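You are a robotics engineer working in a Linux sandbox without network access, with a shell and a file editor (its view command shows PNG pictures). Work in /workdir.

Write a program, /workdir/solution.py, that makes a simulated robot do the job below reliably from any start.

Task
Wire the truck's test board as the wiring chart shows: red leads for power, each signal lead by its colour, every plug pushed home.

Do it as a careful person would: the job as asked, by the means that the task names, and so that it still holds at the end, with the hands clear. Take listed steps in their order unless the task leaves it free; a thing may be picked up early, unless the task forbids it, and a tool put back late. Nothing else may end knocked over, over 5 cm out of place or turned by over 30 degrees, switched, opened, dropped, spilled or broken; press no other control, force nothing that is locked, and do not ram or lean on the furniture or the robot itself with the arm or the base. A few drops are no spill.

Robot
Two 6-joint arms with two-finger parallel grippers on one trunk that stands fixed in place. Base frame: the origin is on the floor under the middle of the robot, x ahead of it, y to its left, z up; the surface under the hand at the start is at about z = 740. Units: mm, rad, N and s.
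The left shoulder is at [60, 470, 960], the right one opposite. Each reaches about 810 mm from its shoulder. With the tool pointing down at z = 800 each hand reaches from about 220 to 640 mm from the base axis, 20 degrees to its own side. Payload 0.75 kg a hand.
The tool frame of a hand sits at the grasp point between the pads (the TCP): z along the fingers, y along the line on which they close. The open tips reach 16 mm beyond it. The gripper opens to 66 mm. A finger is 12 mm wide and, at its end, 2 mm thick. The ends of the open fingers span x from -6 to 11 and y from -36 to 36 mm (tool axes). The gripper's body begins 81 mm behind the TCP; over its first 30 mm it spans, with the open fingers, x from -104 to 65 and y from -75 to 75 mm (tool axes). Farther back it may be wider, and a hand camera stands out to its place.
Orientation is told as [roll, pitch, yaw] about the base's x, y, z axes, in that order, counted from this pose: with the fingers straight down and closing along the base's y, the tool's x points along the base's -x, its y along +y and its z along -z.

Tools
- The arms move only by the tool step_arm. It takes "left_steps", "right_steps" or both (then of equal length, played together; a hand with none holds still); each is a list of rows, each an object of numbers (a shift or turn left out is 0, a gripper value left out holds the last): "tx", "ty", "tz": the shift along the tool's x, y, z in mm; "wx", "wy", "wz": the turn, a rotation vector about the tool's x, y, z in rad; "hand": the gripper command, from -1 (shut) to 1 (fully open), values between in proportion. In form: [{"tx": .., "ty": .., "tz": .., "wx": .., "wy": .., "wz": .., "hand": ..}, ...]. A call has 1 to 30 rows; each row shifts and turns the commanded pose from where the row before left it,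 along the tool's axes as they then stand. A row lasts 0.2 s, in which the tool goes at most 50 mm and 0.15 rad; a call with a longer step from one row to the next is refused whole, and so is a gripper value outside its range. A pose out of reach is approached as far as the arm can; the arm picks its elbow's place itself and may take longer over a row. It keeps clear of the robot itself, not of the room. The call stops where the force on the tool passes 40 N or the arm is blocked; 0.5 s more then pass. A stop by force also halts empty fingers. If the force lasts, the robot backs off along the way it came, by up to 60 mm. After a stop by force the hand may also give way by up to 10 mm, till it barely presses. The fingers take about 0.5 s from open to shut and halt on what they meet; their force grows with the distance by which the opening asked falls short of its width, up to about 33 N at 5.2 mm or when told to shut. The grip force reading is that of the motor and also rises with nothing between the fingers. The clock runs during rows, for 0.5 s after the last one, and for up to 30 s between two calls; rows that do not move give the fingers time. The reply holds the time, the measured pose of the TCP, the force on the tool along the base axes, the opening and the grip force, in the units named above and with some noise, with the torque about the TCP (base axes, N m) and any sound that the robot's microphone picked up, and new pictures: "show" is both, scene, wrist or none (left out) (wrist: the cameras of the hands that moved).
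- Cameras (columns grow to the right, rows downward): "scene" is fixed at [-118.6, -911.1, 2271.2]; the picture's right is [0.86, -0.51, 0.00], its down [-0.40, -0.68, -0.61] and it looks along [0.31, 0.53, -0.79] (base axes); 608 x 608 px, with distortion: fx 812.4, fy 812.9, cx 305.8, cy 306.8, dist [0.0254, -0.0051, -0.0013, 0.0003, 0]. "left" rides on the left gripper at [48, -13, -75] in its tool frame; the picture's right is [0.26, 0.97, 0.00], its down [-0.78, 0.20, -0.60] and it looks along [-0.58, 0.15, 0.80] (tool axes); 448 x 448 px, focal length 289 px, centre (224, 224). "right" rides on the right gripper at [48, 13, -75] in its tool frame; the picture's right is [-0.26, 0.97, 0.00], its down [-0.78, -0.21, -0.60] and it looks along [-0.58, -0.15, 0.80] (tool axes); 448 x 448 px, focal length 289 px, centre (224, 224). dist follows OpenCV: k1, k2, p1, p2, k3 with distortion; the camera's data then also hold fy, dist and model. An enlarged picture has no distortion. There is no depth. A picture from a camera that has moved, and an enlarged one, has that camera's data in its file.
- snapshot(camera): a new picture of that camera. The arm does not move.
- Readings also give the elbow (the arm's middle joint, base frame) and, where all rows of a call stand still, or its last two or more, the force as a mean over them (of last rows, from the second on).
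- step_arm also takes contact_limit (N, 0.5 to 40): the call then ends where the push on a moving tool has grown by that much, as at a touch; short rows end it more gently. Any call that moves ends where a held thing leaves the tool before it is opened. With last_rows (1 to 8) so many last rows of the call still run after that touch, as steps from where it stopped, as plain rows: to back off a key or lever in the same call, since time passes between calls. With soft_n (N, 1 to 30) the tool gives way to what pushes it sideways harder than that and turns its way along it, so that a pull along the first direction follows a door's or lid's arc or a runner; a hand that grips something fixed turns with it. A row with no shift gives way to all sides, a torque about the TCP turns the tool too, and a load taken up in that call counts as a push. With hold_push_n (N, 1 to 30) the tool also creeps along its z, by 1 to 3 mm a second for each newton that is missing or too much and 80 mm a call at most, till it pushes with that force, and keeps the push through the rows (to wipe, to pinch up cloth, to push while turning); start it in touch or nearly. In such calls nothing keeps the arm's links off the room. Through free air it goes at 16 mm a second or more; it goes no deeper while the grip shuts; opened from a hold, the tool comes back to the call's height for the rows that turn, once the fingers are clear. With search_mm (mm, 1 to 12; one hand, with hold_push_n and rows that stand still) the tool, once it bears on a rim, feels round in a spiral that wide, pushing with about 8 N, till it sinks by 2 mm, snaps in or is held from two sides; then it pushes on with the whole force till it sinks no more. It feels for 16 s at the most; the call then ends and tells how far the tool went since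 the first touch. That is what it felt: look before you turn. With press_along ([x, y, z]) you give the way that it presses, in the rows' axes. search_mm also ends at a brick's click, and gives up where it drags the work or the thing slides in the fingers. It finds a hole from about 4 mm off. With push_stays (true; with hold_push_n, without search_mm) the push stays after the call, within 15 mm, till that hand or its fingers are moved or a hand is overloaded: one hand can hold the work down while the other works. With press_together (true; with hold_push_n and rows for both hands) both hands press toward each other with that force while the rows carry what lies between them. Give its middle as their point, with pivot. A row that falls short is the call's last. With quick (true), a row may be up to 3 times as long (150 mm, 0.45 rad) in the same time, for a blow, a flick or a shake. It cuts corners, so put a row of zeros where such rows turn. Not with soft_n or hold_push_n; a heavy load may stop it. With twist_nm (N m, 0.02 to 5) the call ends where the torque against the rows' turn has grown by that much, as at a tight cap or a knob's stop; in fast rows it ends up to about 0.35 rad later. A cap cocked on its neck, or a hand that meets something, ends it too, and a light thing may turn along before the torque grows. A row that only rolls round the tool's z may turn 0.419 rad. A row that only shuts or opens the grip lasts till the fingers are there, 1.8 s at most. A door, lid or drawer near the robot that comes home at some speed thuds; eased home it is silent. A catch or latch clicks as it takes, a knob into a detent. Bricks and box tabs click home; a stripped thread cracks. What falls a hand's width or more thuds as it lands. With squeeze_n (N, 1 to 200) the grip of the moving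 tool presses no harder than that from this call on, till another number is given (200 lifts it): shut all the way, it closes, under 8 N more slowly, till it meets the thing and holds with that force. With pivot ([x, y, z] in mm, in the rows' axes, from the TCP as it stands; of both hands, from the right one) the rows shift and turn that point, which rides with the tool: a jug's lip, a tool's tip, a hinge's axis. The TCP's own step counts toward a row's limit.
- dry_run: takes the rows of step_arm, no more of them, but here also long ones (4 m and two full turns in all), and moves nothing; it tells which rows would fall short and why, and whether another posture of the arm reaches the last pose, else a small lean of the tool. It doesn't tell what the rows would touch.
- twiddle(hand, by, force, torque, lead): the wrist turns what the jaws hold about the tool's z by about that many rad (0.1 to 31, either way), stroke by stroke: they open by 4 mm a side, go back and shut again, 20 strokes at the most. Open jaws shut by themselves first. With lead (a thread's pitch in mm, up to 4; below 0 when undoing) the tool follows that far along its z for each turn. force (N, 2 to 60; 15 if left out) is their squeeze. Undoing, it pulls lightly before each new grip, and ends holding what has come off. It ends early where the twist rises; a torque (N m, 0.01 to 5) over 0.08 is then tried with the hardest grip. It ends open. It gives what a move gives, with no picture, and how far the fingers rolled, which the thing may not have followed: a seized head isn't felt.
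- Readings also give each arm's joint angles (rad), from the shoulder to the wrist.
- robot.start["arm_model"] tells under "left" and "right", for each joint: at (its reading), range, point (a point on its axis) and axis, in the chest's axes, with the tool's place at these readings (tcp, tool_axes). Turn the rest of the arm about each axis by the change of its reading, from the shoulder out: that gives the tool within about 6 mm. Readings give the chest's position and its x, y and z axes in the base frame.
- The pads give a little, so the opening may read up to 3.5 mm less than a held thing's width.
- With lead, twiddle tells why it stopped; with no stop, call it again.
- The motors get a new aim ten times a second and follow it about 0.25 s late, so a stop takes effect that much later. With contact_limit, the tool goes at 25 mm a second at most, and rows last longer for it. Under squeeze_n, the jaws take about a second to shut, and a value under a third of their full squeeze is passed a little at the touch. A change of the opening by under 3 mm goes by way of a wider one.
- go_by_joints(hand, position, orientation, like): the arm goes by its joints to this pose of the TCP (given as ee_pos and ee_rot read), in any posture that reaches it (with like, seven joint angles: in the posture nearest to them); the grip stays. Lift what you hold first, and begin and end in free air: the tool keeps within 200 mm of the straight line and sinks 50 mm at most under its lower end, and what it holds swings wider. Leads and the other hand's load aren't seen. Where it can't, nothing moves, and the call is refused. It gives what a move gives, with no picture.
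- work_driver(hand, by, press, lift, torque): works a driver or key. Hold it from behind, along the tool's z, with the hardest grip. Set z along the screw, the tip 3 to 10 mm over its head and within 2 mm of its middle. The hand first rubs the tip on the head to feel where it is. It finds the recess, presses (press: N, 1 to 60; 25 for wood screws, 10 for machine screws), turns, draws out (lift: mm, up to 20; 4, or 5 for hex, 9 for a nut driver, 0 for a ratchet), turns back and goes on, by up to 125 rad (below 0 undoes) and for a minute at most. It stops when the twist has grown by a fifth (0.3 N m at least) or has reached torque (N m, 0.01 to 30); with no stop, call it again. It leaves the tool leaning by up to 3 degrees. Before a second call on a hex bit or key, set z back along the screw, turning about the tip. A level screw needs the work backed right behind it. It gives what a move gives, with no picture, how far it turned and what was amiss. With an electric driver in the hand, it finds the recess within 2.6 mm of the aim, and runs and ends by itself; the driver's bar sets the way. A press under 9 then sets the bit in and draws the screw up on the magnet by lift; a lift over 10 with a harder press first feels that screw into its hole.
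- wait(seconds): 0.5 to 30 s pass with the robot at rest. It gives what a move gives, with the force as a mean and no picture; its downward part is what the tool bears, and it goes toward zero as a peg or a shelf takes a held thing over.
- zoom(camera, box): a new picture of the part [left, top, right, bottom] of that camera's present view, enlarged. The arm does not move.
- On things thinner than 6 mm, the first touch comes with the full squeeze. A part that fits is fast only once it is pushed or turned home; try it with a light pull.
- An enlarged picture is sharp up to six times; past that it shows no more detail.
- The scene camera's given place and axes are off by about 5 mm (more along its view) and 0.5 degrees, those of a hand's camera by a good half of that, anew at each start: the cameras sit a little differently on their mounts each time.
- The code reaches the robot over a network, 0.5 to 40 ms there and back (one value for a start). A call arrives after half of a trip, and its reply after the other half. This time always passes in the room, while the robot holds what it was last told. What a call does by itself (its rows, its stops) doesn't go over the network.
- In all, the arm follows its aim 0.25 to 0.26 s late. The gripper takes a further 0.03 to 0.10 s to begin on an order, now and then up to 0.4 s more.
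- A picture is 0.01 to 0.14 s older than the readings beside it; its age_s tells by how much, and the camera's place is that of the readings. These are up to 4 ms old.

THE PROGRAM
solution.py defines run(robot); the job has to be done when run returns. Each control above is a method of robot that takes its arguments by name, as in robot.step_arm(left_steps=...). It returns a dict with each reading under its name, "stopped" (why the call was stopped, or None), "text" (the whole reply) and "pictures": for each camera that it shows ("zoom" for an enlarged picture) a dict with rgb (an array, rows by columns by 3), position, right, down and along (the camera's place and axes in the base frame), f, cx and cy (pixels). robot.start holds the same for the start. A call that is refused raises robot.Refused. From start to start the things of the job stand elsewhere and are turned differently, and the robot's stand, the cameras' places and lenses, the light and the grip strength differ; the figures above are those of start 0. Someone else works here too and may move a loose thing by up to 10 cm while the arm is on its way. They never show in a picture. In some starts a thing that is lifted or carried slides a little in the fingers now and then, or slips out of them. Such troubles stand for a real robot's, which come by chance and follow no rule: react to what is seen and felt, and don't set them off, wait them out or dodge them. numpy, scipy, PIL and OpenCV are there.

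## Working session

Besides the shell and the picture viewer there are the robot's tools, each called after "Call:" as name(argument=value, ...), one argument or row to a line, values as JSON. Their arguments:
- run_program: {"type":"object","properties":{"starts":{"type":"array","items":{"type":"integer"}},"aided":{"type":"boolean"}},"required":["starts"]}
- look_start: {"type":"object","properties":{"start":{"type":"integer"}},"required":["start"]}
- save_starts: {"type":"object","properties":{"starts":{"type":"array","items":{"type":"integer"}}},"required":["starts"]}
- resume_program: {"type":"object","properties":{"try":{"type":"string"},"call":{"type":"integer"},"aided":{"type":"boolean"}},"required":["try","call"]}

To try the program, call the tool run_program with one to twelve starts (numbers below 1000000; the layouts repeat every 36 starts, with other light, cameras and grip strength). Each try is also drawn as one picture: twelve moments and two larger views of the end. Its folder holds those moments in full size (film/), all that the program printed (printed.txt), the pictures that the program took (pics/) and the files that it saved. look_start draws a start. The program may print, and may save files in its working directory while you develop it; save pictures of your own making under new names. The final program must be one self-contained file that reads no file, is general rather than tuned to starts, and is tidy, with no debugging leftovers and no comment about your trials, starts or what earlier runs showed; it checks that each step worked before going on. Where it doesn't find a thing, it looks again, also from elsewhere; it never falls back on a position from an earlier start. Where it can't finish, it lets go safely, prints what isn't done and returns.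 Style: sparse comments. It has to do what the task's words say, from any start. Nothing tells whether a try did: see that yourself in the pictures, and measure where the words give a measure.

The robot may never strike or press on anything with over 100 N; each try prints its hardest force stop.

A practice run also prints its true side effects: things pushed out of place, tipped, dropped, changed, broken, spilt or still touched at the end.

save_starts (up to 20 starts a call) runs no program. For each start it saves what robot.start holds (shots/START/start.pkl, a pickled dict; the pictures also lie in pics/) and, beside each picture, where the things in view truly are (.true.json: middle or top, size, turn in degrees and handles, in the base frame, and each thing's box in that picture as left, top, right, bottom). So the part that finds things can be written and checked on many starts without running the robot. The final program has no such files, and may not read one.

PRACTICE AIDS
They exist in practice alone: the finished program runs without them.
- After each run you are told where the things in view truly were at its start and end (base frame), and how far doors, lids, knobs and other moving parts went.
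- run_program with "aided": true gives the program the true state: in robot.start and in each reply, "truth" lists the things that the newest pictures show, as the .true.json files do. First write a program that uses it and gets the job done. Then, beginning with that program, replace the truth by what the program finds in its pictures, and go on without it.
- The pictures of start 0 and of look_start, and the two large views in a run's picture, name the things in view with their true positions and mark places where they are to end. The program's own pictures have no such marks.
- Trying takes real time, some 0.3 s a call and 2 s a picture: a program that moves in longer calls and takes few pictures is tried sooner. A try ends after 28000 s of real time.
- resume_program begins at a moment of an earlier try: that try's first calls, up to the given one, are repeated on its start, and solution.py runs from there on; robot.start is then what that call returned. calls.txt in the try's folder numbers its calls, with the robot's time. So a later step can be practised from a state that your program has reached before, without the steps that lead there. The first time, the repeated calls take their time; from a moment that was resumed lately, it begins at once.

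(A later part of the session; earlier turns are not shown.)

```bash
cd /workdir/dev; cat p4_job.py
```

```text
# ---------------------------------------------------------------- the job

class Hold:
    """A plug in the fingers; `held` is its pose in the tool's frame."""

    def __init__(self, plan, plug, held):
        self.arm, self.grasp, self.slant, self.socket, self.held = plan.arm, plan.grasp, plan.slant, plug.socket, held
        self.colour, self.shape, self.full = plug.colour, plug.shape, plug.shape.tip - plug.shape.shoulder

    def hand(self, depth, off=(0, 0, 0)):
        """The hand's pose with the plug's tip so deep in the socket."""
        R = self.held[:3, :3]
        unrolled = R @ turn(X * np.arctan2(R[1, 2], R[1, 1])) if self.shape is SIGNAL else R
        plug = shifted(seat(self.shape, self.socket, depth, self.slant), off)
        return plug @ inverse(pose(unrolled, self.held[:3, 3]))

    def tip(self):
        return apply(self.arm.tool() @ self.held, self.shape.tip * X) - socket_y(self.socket) * Y

    def refit(self, view):
        """Measures the plug anew, since it may have slid or tipped in the fingers; returns how well it fits."""
        tool = view.cam @ inverse(self.arm.mount)
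        guess = tool @ self.held
        M, share = fit_plug(view, self.colour, guess, (1.5, 0.5, 1.5, 0.15, 0.08, 0.02))
        if share < (0.45 if self.colour == 'black' else 0.72):
            for x, z, tip in itertools.product((-5, 0, 5), (-4, 0, 4), (-0.25, 0, 0.25)):
                start = guess @ pose(turn(Y * tip), (x, 0, z))
                other, value = fit_plug(view, self.colour, start, (3, 0.5, 3, 0.15, 0.15, 0.02), (2.5, 1.5, 0.8, 0.5))
                M, share = (other, value) if value > max(share + 0.1, 0.5) else (M, share)
        dump(view, 'held', plugs=[(self.colour, M)], guess=guess)  #D
        change = gap(inverse(tool) @ M, self.held)  #D
        note(' held %.2f' % share, (inverse(tool) @ M)[:3, 3], change[:3], np.degrees(change[3:]), self.arm.width)  #D
        if share > 0.45:
            self.held = inverse(tool) @ M
        return share

    def sight(self, view, socket=None):
        view.cover(apply(view.cam @ inverse(self.arm.mount) @ self.held, np.vstack(self.shape.solids)))
        return self.arm.calibration.sight(view, socket)

    def face(self, first):
        """Looks at plug and socket, from a little aside so that the hole shows between the fingers."""
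        arm = self.arm
        for aside, lower in ((4.5, 0), (2.5, 3), (6.5, 1.5)):
            eye = (self.hand(-12) @ arm.mount)[:3, 3]
            off = (0, -arm.side * aside, min(12 * eye[2] / (-12 - eye[0]) - 7, 0) - lower)
            if not arm.go(self.hand(-17, off), self.hand(-12, off), speed=12, exact=True) or not self.shape.fills(arm.width):
                note(' DROPPED', arm.width)  #D
                return False
            if first or lower:
                self.sight(arm.look())
            view = arm.look_at(seat(self.shape, self.socket, 2)[:3, 3], 190)
            self.refit(view)
            if self.sight(view, self.socket):
                break
            note(' NOHOLE')  #D
        note(' front', self.tip(), 'crowd %.1f' % crowding(self.hand(self.full), self.shape.width))  #D
        return crowding(self.hand(self.full - 1), self.shape.width) + arm.strain(self.hand(0)) < np.inf

    def line_up(self, off):
        """Brings the tip just before the hole, with every joint already moving the way that it will go on."""
        arm = self.arm
        near, inside = (arm.joints_for(self.hand(depth, off)) for depth in (-4, 2))
        run_up = near - np.where(inside > near, 0.008, -0.008)
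        for k in range(3):
            done = arm.go(self.hand(-8, off), run_up, near, self.hand(-2.5, off), speed=6, exact=True, again=k > 0)
            note(' pre', self.tip() - off)  #D
            if not done or np.linalg.norm((self.tip() - off)[1:]) < 0.7 + 0.3 * k:
                break
        return done

    def push(self, off):
        """Pushes ever harder unless the tip glances off; tells whether the plug snapped home."""
        arm, point, entry = self.arm, apply(self.held, self.shape.tip * X), None
        arm.heard = arm.heard.replace('snap', '')
        for force in (0, 5, 9, 12, 15, 18, 21):
            depth, *across = self.tip() - off
            inside = depth > self.full / 3.8
            if np.linalg.norm(across) > (5 if inside else 3) or depth > self.full + 4:
                break
            if force > self.shape.entry and not inside:
                break
            done = arm.press(self.hand(max(depth, 0) + 2, off), point, force * X)
            note(' push' if force else ' try', force, self.tip(), arm.force, arm.heard)  #D
            if entry is None and self.tip()[0] > 2.5:
                entry = np.clip(self.tip() * (0, 1, 1), -2, 2)
            if 'snap' in arm.heard:
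                arm.press(self.hand(self.full + 1, off), point, 13 * X)
                arm.bias += 0.4 * ((off if entry is None else entry) - arm.bias)
                note(' firm', self.tip(), arm.force, np.degrees(gap(arm.tool(), self.hand(self.full))[3:]), 'bias', arm.bias)  #D
                return True
            if not done:
                break
        return False

    def insert(self, socket, refusals):
        """Carries the plug to its socket and tries the hole, first where it is seen and then round about."""
        arm, self.socket = self.arm, socket
        if not arm.go(raised(arm.tool()), raised(self.hand(-30)), self.hand(-22), speed=35):
            return False
        angles = np.array([0, 1, 0.5, 1.5]) * np.pi + refusals * np.pi / 4
        for k, off in enumerate([np.zeros(3)] * 2 + [1.4 * (np.cos(angle) * Y + np.sin(angle) * Z) for angle in angles]):
            if not self.face(k == 0) or not self.line_up(arm.bias + off):
                note(' ODD')  #D
                return False
            if self.push(arm.bias + off):
                return True
            dump(arm.look_at(seat(self.shape, self.socket, 0)[:3, 3], 190), 'stuck', plugs=[(self.colour, arm.tool() @ self.held)])  #D
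            arm.relax()
            arm.go(shifted(arm.tool(), -(self.tip()[0] + 14) * X), speed=8)
        return False


class Job:
    def __init__(self, robot):
        self.calibration = Calibration()
        self.arms = [Arm(robot, name, self.calibration) for name in ('left', 'right')]
        self.planner = Planner(self.arms)
        self.home, self.chart = self.planner.home, self.planner.chart
        self.tried, self.parked, self.proud = set(), set(), set()
        self.pushed = collections.Counter()

    def rise(self, arm, *targets, **options):
        """Lifts the empty hand clear and takes it on; tells whether it got there."""
        for _ in range(3):
            if arm.go(raised(arm.tool(), 70), *targets, **options):
                return True
            arm.go(shifted(arm.tool(), np.array([-15, 0, 15])), speed=10)
        return False

    def park(self, arm):
        aside = hand_at(np.array([-240, arm.side * 400, 230]), 0, 0)
        if arm not in self.parked and self.rise(arm, aside, opening=OPENING):
            self.parked.add(arm)
        return arm in self.parked

    def make_room(self, arm):
        if not all(self.park(other) for other in self.arms if other is not arm):
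            raise Stuck('An arm is held fast.')
        self.parked.discard(arm)

    def let_go(self, arm, opening):
        arm.relax()
        arm.grip(opening)
        arm.go(backed(arm.tool(), 40), speed=20)

    # -- looking

    def find_board(self):
        for arm in self.arms:
            arm.mount = find_mount(arm.look([60, 100, 388, 428]))[0]
        for x, y, lean in ((-170, 150, 0.25), (-120, 200, 0.25), (-230, 120, 0.3)):
            seen = []
            for arm in self.arms:
                arm.go(hand_at(np.array([x, arm.side * y, 210]), -0.26 * arm.side, lean), exact=True)
                view = arm.look()
                seen.append(self.calibration.sight(view) and self.calibration.sight(arm.look([112, 112, 336, 336])))
                table = patch((-210, -10), view.cam[1, 3] + np.array([-200, 200]), 4) + TABLE * Z
                white = np.nanmedian(sample(view.masked(view.rgb), view.project(table)), 0)
                arm.cast = white / white.mean()
            if all(seen):
                return
        raise Stuck('The board was not found.')

    def overlook(self, y):
        """Takes a hand to where its camera sees the table around y from high above."""
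        options = []
        for arm, lower, aside in itertools.product(self.arms, (0, 25, 50), (0, 25, 50)):
            hand = hand_at(np.array([-320 + lower / 2, y + arm.side * aside, 345 - lower]), -0.26 * arm.side, 0.12)
            options.append((arm.strain(hand) + (lower + abs(aside - 25)) / 20 + 2 * (arm in self.parked), arm, hand))
        _, arm, hand = min(options, key=lambda option: option[0])
        self.make_room(arm)
        self.rise(arm, hand, opening=OPENING, rest=1)
        return arm

    def survey(self, y):
        """Charts the table around y."""
        y = np.clip(y, -355, 355)
        arm = self.overlook(y)
        views = [arm.look([left, 0, left + 244, 244]) for left in ((0, 204) if y > 0 else (204, 0))]
        seen = [view for view in views if self.calibration.sight(view)]
        for view in views:
            view.cam = (seen or views)[-1].cam
        self.chart.enter(*views)
        dump(views[0], 'survey', seen=len(seen), more=[pack(views[1])], home=list(self.home))  #D
        note('survey %.0f' % y, len(seen))  #D

    def refresh(self, ys):
        """Charts the table anew around these values of y."""
        ys, middles = np.sort(ys), []
        while len(ys):
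            near, ys = ys[ys < ys[0] + 260], ys[ys >= ys[0] + 260]
            self.chart.erase(near[0] - 25, near[-1] + 25)
            middles.append((near[0] + near[-1]) / 2)
        for y in middles[::-1 if self.arms[1] in self.parked else 1]:
            self.survey(y)
        self.planner.take_stock()

    def inspect(self, first):
        """Looks at five sockets and notes which hold a plug, and which of those stand proud."""
        sockets, middle = self.tried & set(range(first, first + 5)), socket_y(first + 2)
        if not sockets:
            return
        view = self.overlook(middle).look_at(middle * Y, 130)
        seen = self.calibration.sight(view)
        dump(view, 'seats', plugs=[(COLOUR_AT[k], seat(shape_of(COLOUR_AT[k]), k)) for k in sockets], home=sockets)  #D
        for socket in sockets if seen else ():
            M, share = seating(view, COLOUR_AT[socket], socket)
            plug = self.home.pop(socket, None)
            self.proud.discard(socket)
            if share > (0.22 if plug else 0.55):
                known, plug = plug is not None, plug or Plug(COLOUR_AT[socket], M)
                plug.pose, plug.socket, self.home[socket] = M, socket, plug
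                if not known or M[0, 3] < -plug.shape.shoulder - (0.9 if plug.shape is POWER else 0.4):
                    note('CREPT', socket, known)  #D
                    self.proud.add(socket)
            elif plug:  #D
                note('EMPTY', socket)  #D

    def sweep(self, offset=0):
        """Goes over the whole board and table; tells whether nothing was left to do."""
        for first in (15, 10, 5, 0)[::-1 if self.arms[1] in self.parked else 1]:
            self.inspect(first)
        proud = sorted(socket for socket in self.proud if self.pushed[socket] < 2)
        for socket in proud:
            self.push_home(socket)
        if len(self.home) < len(COLOUR_AT):
            for y in (-350, -120, 120, 350)[::-1 if self.arms[1] in self.parked else 1]:
                self.survey(y + offset)
        self.planner.take_stock()
        return not proud and len(self.home) == len(COLOUR_AT)

    # -- moving a lead by its cable

    def find_cable(self, arm, lead, step):
        """Finds a point of a cable again from close by."""
        view = arm.look()
        self.calibration.sight(view)
        place, across = lead.path[step], lead.along[step, ::-1] * [1, -1]
        chart, offsets = Chart(place, (40, 40), TABLE + 2).enter(view), np.arange(-12, 12.1, 0.5)
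        shares = chart.share(cable_of(lead.colour), lead.path[step - 8:step + 9] + offsets[:, None, None] * across)
        shares = gaussian_filter1d(shares.mean(1), 2) - np.abs(offsets) / 50
        dump(view, 'cable', plugs=[], path=lead.path)  #D
        note(' cable %.2f' % shares.max(), offsets[shares.argmax()])  #D
        return place + offsets[shares.argmax()] * across if shares.max() > 0.2 else None

    def shift(self, lead, pinch, spot):
        """Lifts a lead by its cable and lays it down on a spot."""
        arm, place = pinch.arm, lead.path[pinch.step]
        self.make_room(arm)
        if not self.rise(arm, upright(place, 100, pinch.yaw), upright(place, 50, pinch.yaw), opening=45, exact=True):
            return
        place = self.find_cable(arm, lead, pinch.step)
        if place is None:
            note(' GONE')  #D
            return
        arm.grip(15)
        arm.go(upright(place, 20, pinch.yaw), upright(place, 3, pinch.yaw), speed=15, exact=True)
        for _ in range(4):
            height = apply(arm.tool(), TIPS)[2] - TABLE
            note(' height %.1f' % height, arm.force)  #D
            if height < 0.9 or arm.force[2] > 9 or not arm.correct(-min(height, 3) * Z):
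                break
        note(' down', apply(arm.tool(), TIPS) - np.r_[place, TABLE], arm.force)  #D
        up, down = carriage(lead, pinch, spot)
        if arm.grip(0) and arm.go(up[0], speed=8) and 0.4 < arm.width < 7:
            note(' pinched', arm.width)  #D
            if arm.go(*up[1:], speed=28) and arm.go(down[0], speed=30, rest=2):
                arm.go(*down[1:], speed=18)
            else:
                arm.go(upright(apply(arm.tool(), TIPS)[:2] - (40, 0), 30, pinch.yaw), speed=15)
            note(' laid', arm.width)  #D
        else:  #D
            note(' BAD PINCH', arm.width)  #D
        self.let_go(arm, 15)

    # -- plugging in

    def locate(self, arm, plug):
        """Finds a plug again from close by; tells whether it still lies as planned."""
        view = arm.look()
        self.calibration.sight(view)
        found = [plug.pose]
        if plug.socket is None:
            chart = Chart(plug.pose[:2, 3], (65, 65), TABLE + plug.shape.rest).enter(view)
            found = [M for _, M in find_plugs(chart, plug.colour, 0.55) if np.linalg.norm((M - plug.pose)[:2, 3]) < 16]
        if not found:
            dump(view, 'gone', plugs=[(plug.colour, plug.pose)])  #D
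            note(' GONE')  #D
            return False
        planned, plug.pose = plug.pose, fit_plug(view, plug.colour, found[0], (3, 3, 0.7, 0.15, 0.1, 0.2))[0]
        dump(view, 'hover', plugs=[(plug.colour, plug.pose)])  #D
        note(' hover', plug.pose[:3, 3], np.degrees(turn_of(plug.pose[:3, :3])))  #D
        return abs(wrap(heading_of(planned) - heading_of(plug.pose))) < 0.5

    def seize(self, plug, plan):
        """Closes the fingers on a plug on the table or in its socket; returns the Hold, or None."""
        arm, grasp, shape = plan.arm, plan.grasp, plug.shape
        opening = shape.width + 10

        def levelled(M):
            if plug.socket is not None:
                return seat(shape, plug.socket, apply(M, shape.tip * X)[0], plan.slant)
            level = lying(shape, *M[:2, 3], heading_of(M))
            return shifted(level, np.clip(M[2, 3] - level[2, 3], -2, 4) * Z)

        self.make_room(arm)
        hover = backed(levelled(plug.pose) @ grasp, HOVER)
        if not self.rise(arm, raised(hover, 60), hover, opening=opening, exact=True) or not self.locate(arm, plug):
            return None
        arm.go(backed(levelled(plug.pose) @ grasp, 17), speed=12, exact=True)
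        view = arm.look_at(plug.pose[:3, 3], 170)
        found, share = fit_plug(view, plug.colour, plug.pose, (2.5, 2.5, 2, 0.2, 0.1, 0.1))
        dump(view, 'close', plugs=[(plug.colour, found)])  #D
        note(' close %.2f' % share, found[:3, 3], np.degrees(turn_of(found[:3, :3])))  #D
        for rise in (0, 4) if share > 0.3 or plug.socket is not None else ():
            hand = shifted(levelled(found) @ grasp, rise * Z)
            arm.go(hand, speed=5)
            note(' down', gap(arm.tool(), hand)[:3], arm.force)  #D
            held = inverse(arm.tool()) @ found
            arm.grip(0)
            if shape.fills(arm.width):
                R = inverse(grasp)[:3, :3]
                R = turn(Y * turn_of(held[:3, :3] @ R.T)[1]) @ R @ turn(X * np.pi / 6 * (arm.width < 9.8))
                return Hold(plan, plug, pose(R, held[:3, 3] * [1, 0, 1]))
            note(' BAD GRIP', arm.width)  #D
            dump(arm.look(), 'badgrip')  #D
            arm.grip(opening)
        self.let_go(arm, opening)
        return None

    def pick(self, plug, plan):
        """Takes a plug off the table or out of its socket; returns the Hold, or None."""
        hold, arm = self.seize(plug, plan) if plan.arm else None, plan.arm
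        if hold is None:
            self.planner.attempt(plug.pose[:2, 3])
            return None
        if plug.socket is None:
            arm.go(shifted(arm.tool(), [-8 * (plug.pose[0, 3] > -50), 0, 25]), speed=20)
        else:
            arm.go(shifted(arm.tool(), -35 * X), speed=8)
            self.home.pop(plug.socket)
            self.proud.discard(plug.socket)
            plug.socket = None
        hold.refit(arm.look_at((arm.tool() @ hold.held)[:3, 3], 190))
        if plug.shape.fills(arm.width):
            return hold
        note(' SLIPPED', arm.width)  #D
        self.planner.attempt(plug.pose[:2, 3])
        self.lay_down(hold, plug.pose if plug.pose[2, 3] < -15 else lying(plug.shape, -70, plug.pose[1, 3], 0))
        return None

    def lay_down(self, hold, place):
        arm, hand = hold.arm, place @ hold.grasp
        hand = shifted(hand, np.clip(place[2, 3] - (hand @ hold.held)[2, 3], 1.5, 8) * Z)
        if arm.width > 0.5:
            arm.go(shifted(arm.tool(), -15 * X * (apply(arm.tool(), TIPS)[0] > -45)), speed=10)
            if arm.go(raised(arm.tool()), raised(hand), shifted(hand, 12 * Z), speed=35, exact=True):
                arm.go(hand, speed=6)
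        self.let_go(arm, hold.shape.width + 10)

    def plug_in(self, plug, socket):
        """Tells whether the plug went home; if it did not, it is left on the table."""
        planner, plan, shape = self.planner, self.planner.plan(plug.pose, socket), plug.shape
        note('PLAN', plug.colour, socket, plug.pose[:2, 3], '%.0f deg' % np.degrees(heading_of(plug.pose)), 'cost %.1f' % plan.cost, plan.arm and plan.arm.name, None if plan.arm is None else 'lean %.0f' % np.degrees(np.arccos(-plan.grasp[2, 2])), '' if plan.slant is None else plan.slant * 57)  #D
        hold, arm = self.pick(plug, plan), plan.arm
        if hold is None:
            return False
        self.tried.add(socket)
        if hold.insert(socket, sum(k == socket for k, _ in planner.refusals)):
            plug.pose, plug.socket, self.home[socket] = seat(shape, socket), socket, plug
            self.let_go(arm, shape.width + 16)
            dump(arm.look_at(plug.pose[:3, 3], 150), 'home', plugs=[(plug.colour, plug.pose)])  #D
            note('HOME', socket)  #D
            return True
        place = lying(shape, min(plug.pose[0, 3], -70), plug.pose[1, 3], heading_of(plug.pose))
        if arm.width > 2:
            planner.refusals.append((socket, plan.grasp))
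            planner.attempt(place[:2, 3])
            arm.trail = Trail()
        self.lay_down(hold, place)
        return False

    def push_home(self, socket):
        note('PLAN push', socket)  #D
        self.pushed[socket] += 1
        hold = self.seize(self.home[socket], self.planner.ways_in(socket)[0])
        if hold:
            hold.push(np.zeros(3))
            self.let_go(hold.arm, hold.shape.width + 16)

    def rearrange(self, goal):
        """Lays the loose end of a half plugged lead better or, failing that, unplugs the other end."""
        planner, lead = self.planner, goal.lead
        plan, place = goal.plug and planner.restless < 3 and planner.plan_move(goal.plug, goal) or (None, None)
        note('PLAN', 'move' if plan else 'unplug', lead.colour, lead.path[-1], plan and (place[:2, 3], heading_of(place)))  #D
        if plan:
            hold = self.pick(goal.plug, plan)
        else:
            place = lying(lead.shape, -90, socket_y(lead.socket), 0)
            hold = self.pick(lead.plugs[0], planner.ways_in(lead.socket)[0])
            for _ in range(2 if hold else 0):
                planner.attempt(place[:2, 3])
                planner.restless = 0
        if hold:
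            self.lay_down(hold, place)
        return place[1, 3]

    def advance(self, goal):
        """Takes the next step toward a goal; returns the values of y around which things may have moved."""
        planner = self.planner
        planner.idle += 1
        if not goal.movers:
            if self.plug_in(goal.plug, goal.socket):
                planner.idle = planner.restless = 0
            return np.r_[goal.lead.line[:, 1], socket_y(goal.socket)]
        lead = min(goal.movers, key=lambda lead: (len(lead.riders & goal.movers), lead is goal.lead, lead.line[:, 0].mean()))
        planner.restless += lead is goal.lead
        if lead.socket is not None:
            return np.r_[lead.line[:, 1], self.rearrange(goal)]
        pinch, spot = planner.plan_shift(lead, goal) or (None, lead.path[-1])
        note('PLAN shift', lead.colour, lead.path[-1], 'for', goal.lead.colour, goal.socket, len(goal.movers), pinch and (pinch.arm.name, int(pinch.step)), 'to', spot)  #D
        planner.attempt(lead.path[pinch.step if pinch else 0])
        if pinch:
            self.shift(lead, pinch, spot)
        return np.r_[lead.line[:, 1], spot[1] - 30, spot[1] + 30, spot[1] - 160 * np.sin(spot[-1]) * bool(pinch)]

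    def wire(self):
        self.sweep()
        searches = 0
        for _ in range(100):
            goal = self.planner.choose()
            dump_state(self.planner, goal)  #D
            if goal is None or self.planner.idle > 24:
                searches += 1
                if self.sweep(30 * (searches % 3 - 1)) or searches > 4:
                    return
                continue
            moved = self.advance(goal)
            self.arms[0].robot.save()  #D
            if any('pop' in arm.heard for arm in self.arms):
                self.arms[0].heard = self.arms[1].heard = ''
                self.sweep()
            elif len(self.home) < len(COLOUR_AT):
                self.refresh(moved)
            else:
                self.planner.take_stock()


class Stuck(Exception):
    pass


def run(robot):
    cv2.setNumThreads(1)
    robot = Rec(robot)  #D
    job = Job(robot)
    robot.job = job  #D
    try:
        job.find_board()
        job.wire()
    except Stuck as trouble:
        print(trouble)
    for arm in job.arms:
        job.park(arm)
    for colour, a, b in WIRING:
        if {a, b} - set(job.home) or {a, b} & job.proud:
            print(f'Not done: the {cable_of(colour)} lead between sockets {a + 1} and {b + 1}, counted from the left.')
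    robot.save(True)  #D
```

```bash
cd /workdir/dev; cat dbg.py; cat n.py; cat sim.py; cat w5.py w6.py
```

```text
# ---- debugging aids
import pickle, time
np.set_printoptions(precision=1, suppress=True, linewidth=200)
_count = [0]; _clock = [0.0]; _notes = open('notes.txt', 'w'); _truth = [None]
Arm.moves = []
def note(*a):
    print('%4.0f v%d' % (_clock[0], _count[0]), *a, file=_notes, flush=True)
def pack(view):
    return dict(png=cv2.imencode('.png', np.clip(view.rgb, 0, 255).astype(np.uint8))[1], bits=np.packbits(view.free), f=view.f, centre=view.centre, cam=view.cam, mount=view.mount, cast=view.cast,
             width=view.width, name=view.arm.name, truth=_truth[0], board=view.arm.calibration.board(), q=view.arm.q, tool=view.arm.tool())
def dump(view, tag, **more):
    _count[0] += 1
    pickle.dump(dict(pack(view), tag=tag, **more), open('v%04d_%s.pkl' % (_count[0], tag), 'wb'))

def chart_picture(planner, goal):
    ch = planner.chart; im = np.clip(np.nan_to_num(ch.even) * 215, 0, 255).astype(np.uint8)[::-1, ::-1].copy()
    px = lambda P: np.round((ch.grid[-1, -1, :2] - np.asarray(P)[..., :2])[..., ::-1]).astype(np.int32)
    for lead in planner.leads:
        c = (255, 0, 255) if goal and lead in goal.movers else (0, 200, 0) if goal and lead is goal.lead else (0, 255, 255)
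        for p in px(lead.path[::14]).tolist(): cv2.circle(im, p, 1, c, -1)
        for plug in lead.loose: cv2.line(im, *px(apply(plug.pose, [[18, 0, 0], [30, 0, 0]])).tolist(), c, 2)
        if lead.riders: cv2.putText(im, 'u', px(lead.path[154] - 8).tolist(), 0, .5, (255, 0, 0), 2)
    if goal: cv2.polylines(im, [px(loop_of(goal.socket))], False, (0, 160, 0), 1)
    cv2.putText(im, '%s %.0fs' % (_count[0], _clock[0]), (5, 410), 0, .7, (255, 255, 0), 2)
    return im
def dump_state(planner, goal):
    _count[0] += 1
    cv2.imwrite('c%04d.jpg' % _count[0], chart_picture(planner, goal)[..., ::-1], [cv2.IMWRITE_JPEG_QUALITY, 92])
    note('leads', ' '.join('%s%s(%.0f,%.0f|%.0f|%s)' % (l.colour[:3], '' if len(l.plugs) == 2 else '1', *l.path[-1], l.cost, ','.join('%.1f/%.0f' % (p.score, p.clutter) for p in l.loose)) for l in planner.leads))
    if goal: note('goal', goal.lead.colour, goal.socket, '%.1f' % goal.cost, [l.colour for l in goal.movers], 'trouble %.1f' % planner.trouble(goal.lead, goal.plug, goal.socket))

class Rec:
    def __init__(self, robot):
        self.robot, self.start, self.Refused, self.log, self.t0 = robot, robot.start, robot.Refused, [], time.time()
    def __getattr__(self, name):
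        def call(**kw):
            t = time.time(); r = getattr(self.robot, name)(**kw)
            _clock[0] = r.get('clock', _clock[0]); _truth[0] = r.get('truth', _truth[0])
            if r.get('heard') and r['heard'] != 'snap': note('HEARD', r['heard'])
            self.log.append((name, kw, {k: v for k, v in r.items() if k not in ('pictures', 'text', 'truth')}, time.time() - t))
            return r
        return call
    def save(self, end=False):
        pickle.dump(({k: v for k, v in self.start.items() if k != 'pictures'}, self.log, Arm.moves), open('log.pkl', 'wb'))
        if not end and _clock[0] > 1700: raise Stuck('dev time cap')
        if end: print('real %.0f s, cpu %.0f s, sim %.0f s, %d calls, home %d' % (time.time() - self.t0, time.process_time(), _clock[0], len(self.log), len(self.job.home)))
"""compact notes: n.py RUN[:start] [from_time [to_time]] [full]"""
import sys,glob,re,itertools
n,_,s=sys.argv[1].partition(':'); full='full' in sys.argv; a=[x for x in sys.argv[2:] if x!='full']
t0=float(a[0]) if a else 0; t1=float(a[1]) if len(a)>1 else 1e9
for d in sorted(glob.glob('/workdir/runs/%03d_start%s'%(int(n),s or '*'))):
    print('==',d.split('/')[-1])
    L=[l.rstrip() for l in open(d+'/notes.txt') if re.match(r' *\d+ v\d',l) and t0<=float(l.split()[0])<=t1]
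    sq=lambda l: re.sub(r'\[ +','[',re.sub(r' +',' ',l.strip())).replace('. ',' ').replace('.]',']')
    if full:
        for l in L: print(sq(l)[:260])
        continue
    i=0; out=[]
    while i<len(L):
        l=L[i]
        if ' PLAN ' in l:
            j=i+1
            while j<len(L) and not re.search(r' (PLAN|survey|leads|EMPTY) ',L[j]): j+=1
            body=L[i+1:j]; odd=[b for b in body if re.search('BAD|GONE|DROP|STOP|HEARD|ODD|NOHOLE',b) and 'contact_limit' not in b and 'has grown' not in b]
            tries=sum(' try ' in b for b in body); home=any('HOME' in b for b in body); w=sq(l).split()
            if 'shift' in l: p='%s %s S:%s%s'%(w[0],w[1],w[4][:3],'*' if w[4]==w[8] and w[10]=='1' else '')+('' if any('laid' in b for b in body) else ' --')
            else: p='%s %s %s%s'%(w[0],w[1],w[3][:3],w[4])+('' if home and tries==1 else ' %s%d'%('ok' if home else '--',tries))
            out.append(p+''.join(' !'+k+('x%d'%len(list(g))).replace('x1','') for k,g in itertools.groupby(re.sub(r'STOP (\w)\w+ None.*',r'REACH',re.sub(r'STOP \w+ stopped.*','FORCE',' '.join(sq(b).split()[2:])))[:20] for b in odd))); i=j
        else:
            if re.search('EMPTY|CREPT|STOP|HEARD',l): out.append(sq(l)[:60])
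            i+=1
    print(' | '.join(out))
"""idealised planner run: sim.py s,s,.. [v]"""
import sys,time,types; sys.path.insert(0,'/workdir/dev')
from dv import *
src=open('/workdir/dev/dbg.py').read(); _count=[0]; _clock=[0]; exec(src[src.index('def chart_picture'):src.index('def dump_state')])
RGB={'red':(.78,.2,.19),'yellow':(1.05,.8,.18),'orange':(1.,.52,.23),'green':(.22,.6,.37),'blue':(.24,.42,.87),'purple':(.55,.27,.72),'black':(.2,.2,.21)}
def render(ch,world):
    S=4; im=np.ones((ch.grid.shape[0]*S,ch.grid.shape[1]*S,3),np.float32)*.95
    px=lambda P: np.round(((np.asarray(P)[...,:2]-ch.grid[0,0,:2])[...,::-1]+.4)*S).astype(np.int32)
    for col,poses,path in world:
        c=np.array(RGB[cable_of(col)]); w=17 if col=='yellow' else 13
        cv2.polylines(im,[px(path)],False,tuple(c*.6),w); cv2.polylines(im,[px(path)],False,tuple(c),w-7)
        for M in poses:
            sh=shape_of(col)
            if M[2,3]>-5: continue
            for solid,cc in zip(sh.solids[::-1],(RGB['black'],RGB[col] if sh is POWER else (.7,.7,.7),RGB[col])): cv2.fillConvexPoly(im,cv2.convexHull(px(apply(M,solid))),cc)
    ch.even[:]=cv2.resize(im,ch.grid.shape[1::-1],interpolation=cv2.INTER_AREA); ch.eyes[:]=ch.grid+1e5*Z; ch.enter()
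def join(A,B,sh):
    a,b=(apply(M,sh.tail*X)[:2] for M in (A,B)); t=np.linspace(0,1,60)[:,None]
    for k in np.arange(10,400,2):
        u=Y[:2]*np.sign(a[1]-b[1]); m=(a+b)/2*[0,1]+[min(a[0],b[0])-k,0]; C=[a,a-min(k,50)*A[:2,0],m+45*u,m-45*u,b-min(k,50)*B[:2,0],b]
        p=sum(c*w*t**i*(1-t)**(5-i) for i,(c,w) in enumerate(zip(C,(1,5,10,10,5,1))))
        if np.linalg.norm(np.diff(p,axis=0),axis=1).sum()>305: break
    return p
def u_shape(sh,x,y,h):
    F=pose(turn(Z*h),(x,y,TABLE+sh.rest)); t=np.linspace(-np.pi/2,np.pi/2,15)
    P=np.vstack([[sh.tail,-22,0],np.c_[-139-22*np.cos(t),22*np.sin(t),0*t],[sh.tail,22,0]])
    return [F@pose(np.eye(3),(0,s,0)) for s in (-22,22)],apply(F,P)[:,:2]
rng=np.random.default_rng(0); verbose='v' in sys.argv
for s in sys.argv[1].split(','):
    rob=types.SimpleNamespace(start=pickle.load(open('/workdir/shots/%s/start.pkl'%s,'rb'))); cal=Calibration(); arms=[Arm(rob,n,cal) for n in ('left','right')]
    P=Planner(arms); fs=select('18:'+s,'survey')[:4]
    for f in fs: v=load(f); P.chart.enter(*v.all)
    cal.state[:3]=v.board[:3,3]; cal.state[3]=heading_of(v.board)
    if 'near' in sys.argv: cal.state[0]=483
    if 'far' in sys.argv: cal.state[0]=583
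    t0=time.time(); P.take_stock(); log=[]; ims=[]; T=np.zeros(3)
    L=list(P.leads); world=[]
    while L:
        l=next((l for l in L if not any(l in o.riders for o in L)),L[0]); L.remove(l); world.append([l.colour,[p.pose for p in l.plugs],l.path])
    log.append('(%d/%d r%d)'%(len(P.loose),len(P.leads),sum(len(l.riders) for l in P.leads)))
    for n in range(60):
        t=time.time(); g=P.choose(); T[0]+=time.time()-t; _count[0]=n
        if g is None: break
        if not g.lead.loose: ims.append(chart_picture(P,g)); log.append('LOST'); verbose=True; break
        P.idle+=1; tr=P.trouble(g.lead,g.plug,g.socket)
        if P.idle>6: print([(l.colour,len(l.plugs),l.cost,[(p.clutter,P.plan(p.pose,g.socket).cost) for p in l.loose]) for l in [g.lead]],[w.cost for w in P.ways[g.socket]]); verbose=True; break
        if g.movers:
            ims.append(chart_picture(P,g))
            lead=min(g.movers,key=lambda lead:(len(lead.riders&g.movers),lead is g.lead,lead.line[:,0].mean())); P.restless+=lead is g.lead
            t=time.time(); r=P.plan_shift(lead,g) if lead.socket is None else P.plan_move(g.plug,g); T[1]+=time.time()-t
            if r and lead.socket is not None: r=r[0],np.r_[r[1][:2,3],heading_of(r[1])]
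        else: lead=g.lead
        w=min(world,key=lambda w:min(np.linalg.norm(M[:2,3]-lead.loose[0].pose[:2,3]) for M in w[1])); world=[o for o in world if o is not w]+[w]
        if g.movers:
            if r is None and 'dbg' in sys.argv: print([(round(p.cost,1),p.arm.name,int(p.step),round(p.yaw,1)) for p in P.pinches(lead)[:8]],P.spots(lead,g)[:3]); [print(p.arm.joints_for(h),p.arm.strain(h)) for p in P.pinches(lead)[:2] for u,d in [carriage(lead,p,P.spots(lead,g)[0][1])] for h in (u[0],u[-1],d[0],d[-1])]; sys.exit()
            if r is None: log.append('NOSHIFT'); P.attempt(lead.path[0]); continue
            pinch,spot=r; log.append('%s%s%s'%(lead.colour[:3],'*' if lead is g.lead else '','' if lead.socket is None else 'H')+('[%.0f]'%P.last if P.last>12 else ''))
            q=spot+rng.normal(size=3)*[5,8,.05]
            if lead.socket is None: w[1],w[2]=u_shape(lead.shape,*q)
            else: w[1]=[lead.plugs[0].pose,lying(lead.shape,*q)]; w[2]=join(*w[1],lead.shape)
        else:
            plug=g.plug; k=int(np.argmin([np.linalg.norm(M[:2,3]-plug.pose[:2,3]) for M in w[1]]))
            if g.lead.socket is None: w[1][1-k]=trailing(w[1][k],w[1][1-k],g.socket)
            w[1][k]=plug.pose=seat(plug.shape,g.socket); plug.socket=g.socket; P.home[g.socket]=plug; w[2]=join(*w[1],plug.shape); P.idle=P.restless=0
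            log.append(str(g.socket)+('<%.0f>'%tr if tr>5 else ''))
        render(P.chart,world); t=time.time(); P.take_stock(); T[2]+=time.time()-t
    print(s,'x%.0f'%cal.state[0],'home',len(P.home),'shifts',n-len(P.home),T.round(),' '.join(log),flush=True)
    if verbose: sheet(ims[:15],3,size=600)
import sys; sys.path.insert(0,'/workdir/dev')
from dv import *
import re
rows=[]
for d in sorted(glob.glob('/workdir/runs/%s_start*'%sys.argv[1])):
    L=open(d+'/notes.txt').read().split('\n'); fs=sorted(glob.glob(d+'/v*_survey.pkl')); num=lambda f:int(f.split('/')[-1][1:5])
    ch=Chart((-170,0),(210,540),TABLE+5); home=set(); pend=None; done=0
    for i,l in enumerate(L):
        if ' HOME ' in l: home.add(int(l.split()[-1]))
        if ' EMPTY ' in l: home.discard(int(l.split()[-1]))
        m=re.search(r' v(\d+) PLAN (\w+) (\w+) ',l)
        if not m: continue
        new=[f for f in fs if done<num(f)<=int(m.group(1))]; done=int(m.group(1))
        for f in new: ch.enter(*load(f).all)
        if pend:
            col,k,first,before=pend; pend=None
            if k in home:
                after=[M for _,M in find_plugs(ch,col,.9)]
                c=[M for M in before if 25<np.linalg.norm((M-first)[:2,3])<130]
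                gone=[M for M in c if not any(np.linalg.norm((M-A)[:2,3])<4 and abs(wrap(heading_of(M)-heading_of(A)))<.2 for A in after)]
                fresh=[A for A in after if not any(np.linalg.norm((M-A)[:2,3])<4 and abs(wrap(heading_of(M)-heading_of(A)))<.2 for M in before)]
                if len(gone)==1 and len(fresh)==1: rows.append((d[-3:],col,k,first,gone[0],fresh[0]))
                elif not gone and len(c)==1: rows.append((d[-3:],col,k,first,c[0],c[0]))
        if m.group(2) in MIXES and PARTNER[int(m.group(3))] not in home:
            p=np.array(re.search(r'\[(.*?)\]',l).group(1).split(),float); before=[M for _,M in find_plugs(ch,m.group(2),.9)]
            if before: pend=m.group(2),int(m.group(3)),min(before,key=lambda M:np.linalg.norm(M[:2,3]-p)),before
pickle.dump(rows,open('/workdir/out/trail%s.pkl'%sys.argv[1],'wb')); print(len(rows))
import sys; sys.path.insert(0,'/workdir/dev')
from dv import *
rows=[r for f in glob.glob('/workdir/out/trail*.pkl') for r in pickle.load(open(f,'rb'))]
out=[]
for s,col,k,first,mate,then in rows:
    side=np.sign(PARTNER[k]-k); f=lambda M:(M[0,3],side*(socket_y(k)-M[1,3]),-side*np.degrees(heading_of(M)))
    out.append((col=='yellow',f(mate)[0],'%s %s%2d first %4.0f %4.0f %4.0f  mate %4.0f %4.0f %4.0f -> %4.0f %4.0f %4.0f  pred %4.0f %4.0f %4.0f'%(s,col[:3],k,*f(first),*f(mate),*f(then),*f(trailing(first,mate,k)))))
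for o in sorted(out): print(o[2])
```

```bash
cd /workdir/dev; cat x1.py; cat w2.py; python3 w2.py | head -70; cat dv.py
```

```text
def run(robot):
    cal = Calibration(); arms = [Arm(robot, n, cal) for n in ('left', 'right')]
    out = []
    def rows_for(arm, poses):
        rows, here = [], arm.forward(arm.q)[0]
        for there in poses:
            step = gap(there, here); R = here[:3, :3]
            rows.append(dict(zip(('tx', 'ty', 'tz', 'wx', 'wy', 'wz'), np.r_[R.T @ step[:3], R.T @ step[3:]].tolist())))
            here = there
        return rows
    for arm, other in (arms, arms[::-1]):
        other.go(hand_at(np.array([-240, other.side * 400, 230]), 0, 0))
        arm.go(hand_at(np.array([-170, arm.side * 200, 150]), 0, 0))
        grid = itertools.product(np.arange(-150, 571, 60), (741, 790, 860, 950), (-1.57, -0.8, 0, 0.8, 1.57, 2.6, -2.6), (0, 0.35)) if arm.side > 0 else itertools.product(np.arange(-90, 571, 120), (741, 860), (-1.57, 0, 1.57), (0,))
        for y, z, yaw, lean in grid:
            if lean and (z not in (741, 860) or abs(yaw) > 1): continue
            poses = [hand_at(np.array([x, arm.side * y, z]), yaw * arm.side, lean) for x in np.arange(340, 130, -7)]
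            try:
                r = robot.dry_run(**{arm.name + '_steps': rows_for(arm, poses)})
            except robot.Refused as e:
                r = {'text': 'REFUSED ' + str(e)}
            out.append((arm.name, y, z, yaw, lean, r))
            if len(out) < 4: print(r)
        pickle.dump(out, open('dry.pkl', 'wb'))
import pickle,re,collections,numpy as np
out=pickle.load(open('/workdir/runs/023_start0/dry.pkl','rb')); xs=np.arange(340,130,-7)
T=collections.defaultdict(dict)
for name,y,z,yaw,lean,r in out:
    t=r['text']; m=re.search(r'fall short: row ([\d, ]+) \(row \d+: ([^;]*);',t)
    if not m: s=' . ' if 'REF' not in t else 'REF'
    else:
        rows=[int(k) for k in m.group(1).split(',')]; ok=[k for k in range(1,31) if k not in rows]
        s=('%3d'%xs[max(ok)-1] if ok else ' --')+('' if 'body' in m.group(2) and rows[0]>1 else '*')
    T[name,z,lean,yaw][y]=s
for k in sorted(T): print('%-26s'%(k,),' '.join('%-4s'%v for y,v in sorted(T[k].items())))
print(sorted(T['left',741,0,0]))
('left', 741, 0, -2.6)      --* 228* 228  228  228  228  228  228  235  235  263  270  277 
('left', 741, 0, -1.57)     --* 235* 235  235  235  235  235  235  249  249  249  249  249 
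('left', 741, 0, -0.8)      --* 235* 235  235  235  235  235  235  235  235  235  235  235 
('left', 741, 0, 0)         --* 200* 200  200  200  214  228  228  228  228  228  235  235 
('left', 741, 0, 0.8)       --* 235* 235  235  235  235  235  235  235  235  235  235  235 
('left', 741, 0, 1.57)      --* 235* 235  235  235  235  235  235  249  249  249  249  249 
('left', 741, 0, 2.6)       --*  --*  --*  --*  --*  --*  --*  --* 284* 270  277  256  228 
('left', 741, 0.35, -0.8)  256* 256  256  256  256  256  263  263  263  263  263  263  263 
('left', 741, 0.35, 0)      --* 270  270  270  270  263  263  263  270  270  277* 270* 270 
('left', 741, 0.35, 0.8)    --*  --* 256  256  256  256  263  263  263  263  263  263  263 
('left', 790, 0, -2.6)      --* 214* 214  214  214  214  214  221  221  221  242  249  263*
('left', 790, 0, -1.57)     --* 221* 221  228  228  228  228  228  228  228  235  242  228 
('left', 790, 0, -0.8)      --* 214* 214  221  221  221  221  221  221  221  221  228  221 
('left', 790, 0, 0)         --* 186* 186  186  186  186  186  186  186  193  221  228  193 
('left', 790, 0, 0.8)       --* 214* 221  221  221  221  221  221  221  221  228  221  221 
('left', 790, 0, 1.57)      --* 221* 221  221  228  228  228  228  228  228  235  242  228 
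('left', 790, 0, 2.6)       --*  --*  --*  --*  --*  --*  --*  --* 305* 249  256  228  221 
('left', 860, 0, -2.6)      --* 137*  .    .    .    .    .    .    .   193  200  200  270*
('left', 860, 0, -1.57)     --* 137*  .    .    .    .    .    .    .   186  207  214  179 
('left', 860, 0, -0.8)      --* 137*  .    .    .    .    .    .    .   144  200  207  186 
('left', 860, 0, 0)         --* 137*  .    .    .    .    .    .    .   172  179  172  172 
('left', 860, 0, 0.8)       --* 137*  .    .    .    .    .    .    .   193  200  193   .  
('left', 860, 0, 1.57)      --* 137*  .    .    .    .    .    .    .   193  207  214  165 
('left', 860, 0, 2.6)       --*  --*  --*  --*  --*  --*  --*  --* 312* 200* 193  200  186 
('left', 860, 0.35, -0.8)  137*  .    .    .    .    .    .    .    .   193  214  221  186 
('left', 860, 0.35, 0)      --* 137*  .    .    .    .    .    .    .   186  214  214  193 
('left', 860, 0.35, 0.8)    --*  --*  .    .    .    .    .    .    .   200  214  214  179 
('left', 950, 0, -2.6)      --* 137*  .    .    .    .    .    .    .    .    .   151* 270*
('left', 950, 0, -1.57)     --* 137* 137*  .    .    .    .    .    .    .   144   .    .  
('left', 950, 0, -0.8)      --* 137* 137*  .    .    .    .    .    .    .    .    .    .  
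('left', 950, 0, 0)         --* 137* 137*  .    .    .    .    .    .    .    .    .    .  
('left', 950, 0, 0.8)       --* 137* 137*  .    .    .    .    .    .    .   144   .    .  
('left', 950, 0, 1.57)      --* 137*  .    .    .    .    .    .    .    .   144   .    .  
('left', 950, 0, 2.6)       --*  --*  --*  --*  --*  --*  --*  --* 319* 207*  .    .    .  
('right', 741, 0, -1.57)   235* 235  235  249  249  249 
('right', 741, 0, 0)       200* 200  221  228  228  228 
('right', 741, 0, 1.57)    235* 235  235  249  249  249 
('right', 860, 0, -1.57)   137*  .    .    .   179  207 
('right', 860, 0, 0)       137*  .    .    .   165  172 
('right', 860, 0, 1.57)    137*  .    .    .   186  207 
[np.int64(-150), np.int64(-90), np.int64(-30), np.int64(30), np.int64(90), np.int64(150), np.int64(210), np.int64(270), np.int64(330), np.int64(390), np.int64(450), np.int64(510), np.int64(570)]
import sys,glob; sys.path.insert(0,'/workdir/dev')
from u import pickle,save
def note(*a,**k): pass
def dump(*a,**k): pass
for _f in sorted(glob.glob('/workdir/dev/p[0-9]*.py')): exec(compile(open(_f).read(),_f,'exec'))
np.set_printoptions(precision=2,suppress=True,linewidth=200)
def unpack(d,f):
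    v=View.__new__(View); v.__dict__.update(d); v.even=None; v.file=f
    if 'png' in d: v.rgb=cv2.imdecode(d['png'],1)
    v.rgb=v.rgb.astype(np.float32)
    v.free=np.unpackbits(d['bits']).reshape(SIZE,SIZE)>0 if 'bits' in d else v.finger_mask()==0
    v.all=[v]+[unpack(m,f) for m in d.get('more',[])]
    return v
def load(f): return unpack(pickle.load(open(f,'rb')),f)
def run_dir(n):
    n,_,s=str(n).partition(':'); return sorted(glob.glob('/workdir/runs/%03d_start%s'%(int(n),s or '*')))[0]
def views(n,pat='*'): return [load(f) for f in sorted(glob.glob(run_dir(n)+'/v[0-9]*_'+pat+'.pkl'))]
def draw(v,board=True,plugs=None,fingers=True,gain=1):
    im=np.clip(v.rgb*gain,0,255).astype(np.uint8)
    if board:
        for a,b in zip(v.project(EDGE_AT-EDGE_HALF),v.project(EDGE_AT+EDGE_HALF)):
            if abs(a).max()<2000: cv2.line(im,tuple((a*16).astype(int)),tuple((b*16).astype(int)),(255,0,255),1,cv2.LINE_AA,4)
    if fingers:
        c,_=cv2.findContours((~v.free).astype(np.uint8),cv2.RETR_LIST,cv2.CHAIN_APPROX_NONE); cv2.drawContours(im,c,-1,(0,120,120),1)
    for col,M in (plugs if plugs is not None else getattr(v,'plugs',[])):
        for s in shape_of(col).solids: cv2.polylines(im,[cv2.convexHull(np.clip(v.project(apply(M,s))*16,-1e6,1e6).astype(np.int32))],True,(255,255,255),1,cv2.LINE_AA,4)
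    im=np.ascontiguousarray(im[::-1,::-1])
    cv2.putText(im,v.file.split('/')[-1][1:-4],(3,14),0,.55,(255,255,0),1,cv2.LINE_AA)
    return im
def topdown(v,x=(50,-340),half=350,y=None,step=1.):
    y=v.cam[1,3] if y is None else y
    g=np.stack(np.meshgrid(np.arange(x[0],x[1],-step),np.arange(y+half,y-half,-step),[TABLE+2],indexing='ij'),-1)[:,:,0]
    im=np.zeros(g.shape,np.float32)
    for w in v.all:
        e=sample(w.masked(w.balanced()*215),w.project(g)); im=np.where(np.isfinite(e),e,im)
    im=np.clip(im,0,255).astype(np.uint8)
    def px(P):
        P=v.on_level(v.project(np.asarray(P,float)),TABLE+2); return np.stack([(y+half-P[...,1])/step,(x[0]-P[...,0])/step],-1)
    cv2.putText(im,v.file.split('/')[-2][4:]+' '+v.file.split('/')[-1][1:-4],(3,im.shape[0]-6),0,.5,(255,255,0),1,cv2.LINE_AA)
    return im,px
def sheet(ims,cols=4,name='m',size=None):
    if size: ims=[cv2.resize(i,(size,size*i.shape[0]//i.shape[1]),interpolation=cv2.INTER_AREA) for i in ims]
    ims=list(ims)+[ims[0]*0]*(-len(ims)%cols); save(name,np.vstack([np.hstack(ims[i:i+cols]) for i in range(0,len(ims),cols)]))
def select(run,spec):
    fs=sorted(glob.glob(run_dir(run)+'/v[0-9]*.pkl')); sel=[]
    for a in spec.split(','):
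        if a[0].isdigit():
            lo,_,hi=a.partition('-'); sel+=[f for f in fs if int(lo)<=int(f.split('/')[-1][1:5])<=int(hi or lo)]
        else: sel+=[f for f in fs if a in f.split('/')[-1]]
    return sel
if __name__=='__main__':
    args=[a for a in sys.argv[1:] if a not in ('raw','top')]; raw='raw' in sys.argv
    sel=[f for r,s in zip(args[::2],args[1::2]) for f in select(r,s)][:24]
    if 'top' in sys.argv:
        ims=[]
        for f in sel:
            v=load(f); im,px=topdown(v)
            for col,M in ([] if raw else getattr(v,'plugs',[])): cv2.arrowedLine(im,*[tuple(p) for p in px(apply(M,[[0,0,0],[28,0,0]])).astype(int).tolist()],(0,255,255),1,cv2.LINE_AA)
            for A,B in ([] if raw else getattr(v,'pairs',[])): cv2.line(im,*[tuple(p) for p in px([A[:3,3],B[:3,3]]).astype(int).tolist()],(255,0,255),1,cv2.LINE_AA)
            ims.append(im)
        sheet(ims,min(len(ims),2 if len(ims)<=4 else 3 if len(ims)<=12 else 4),size=None if len(ims)<=4 else 500 if len(ims)<=12 else 400)
    else:
        ims=[draw(load(f),not raw,[] if raw else None,not raw,1.25) for f in sel]
        sheet(ims,min(len(ims),4 if len(ims)<=12 else 6),size=None if len(ims)<=4 else 380 if len(ims)<=12 else 280)
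```

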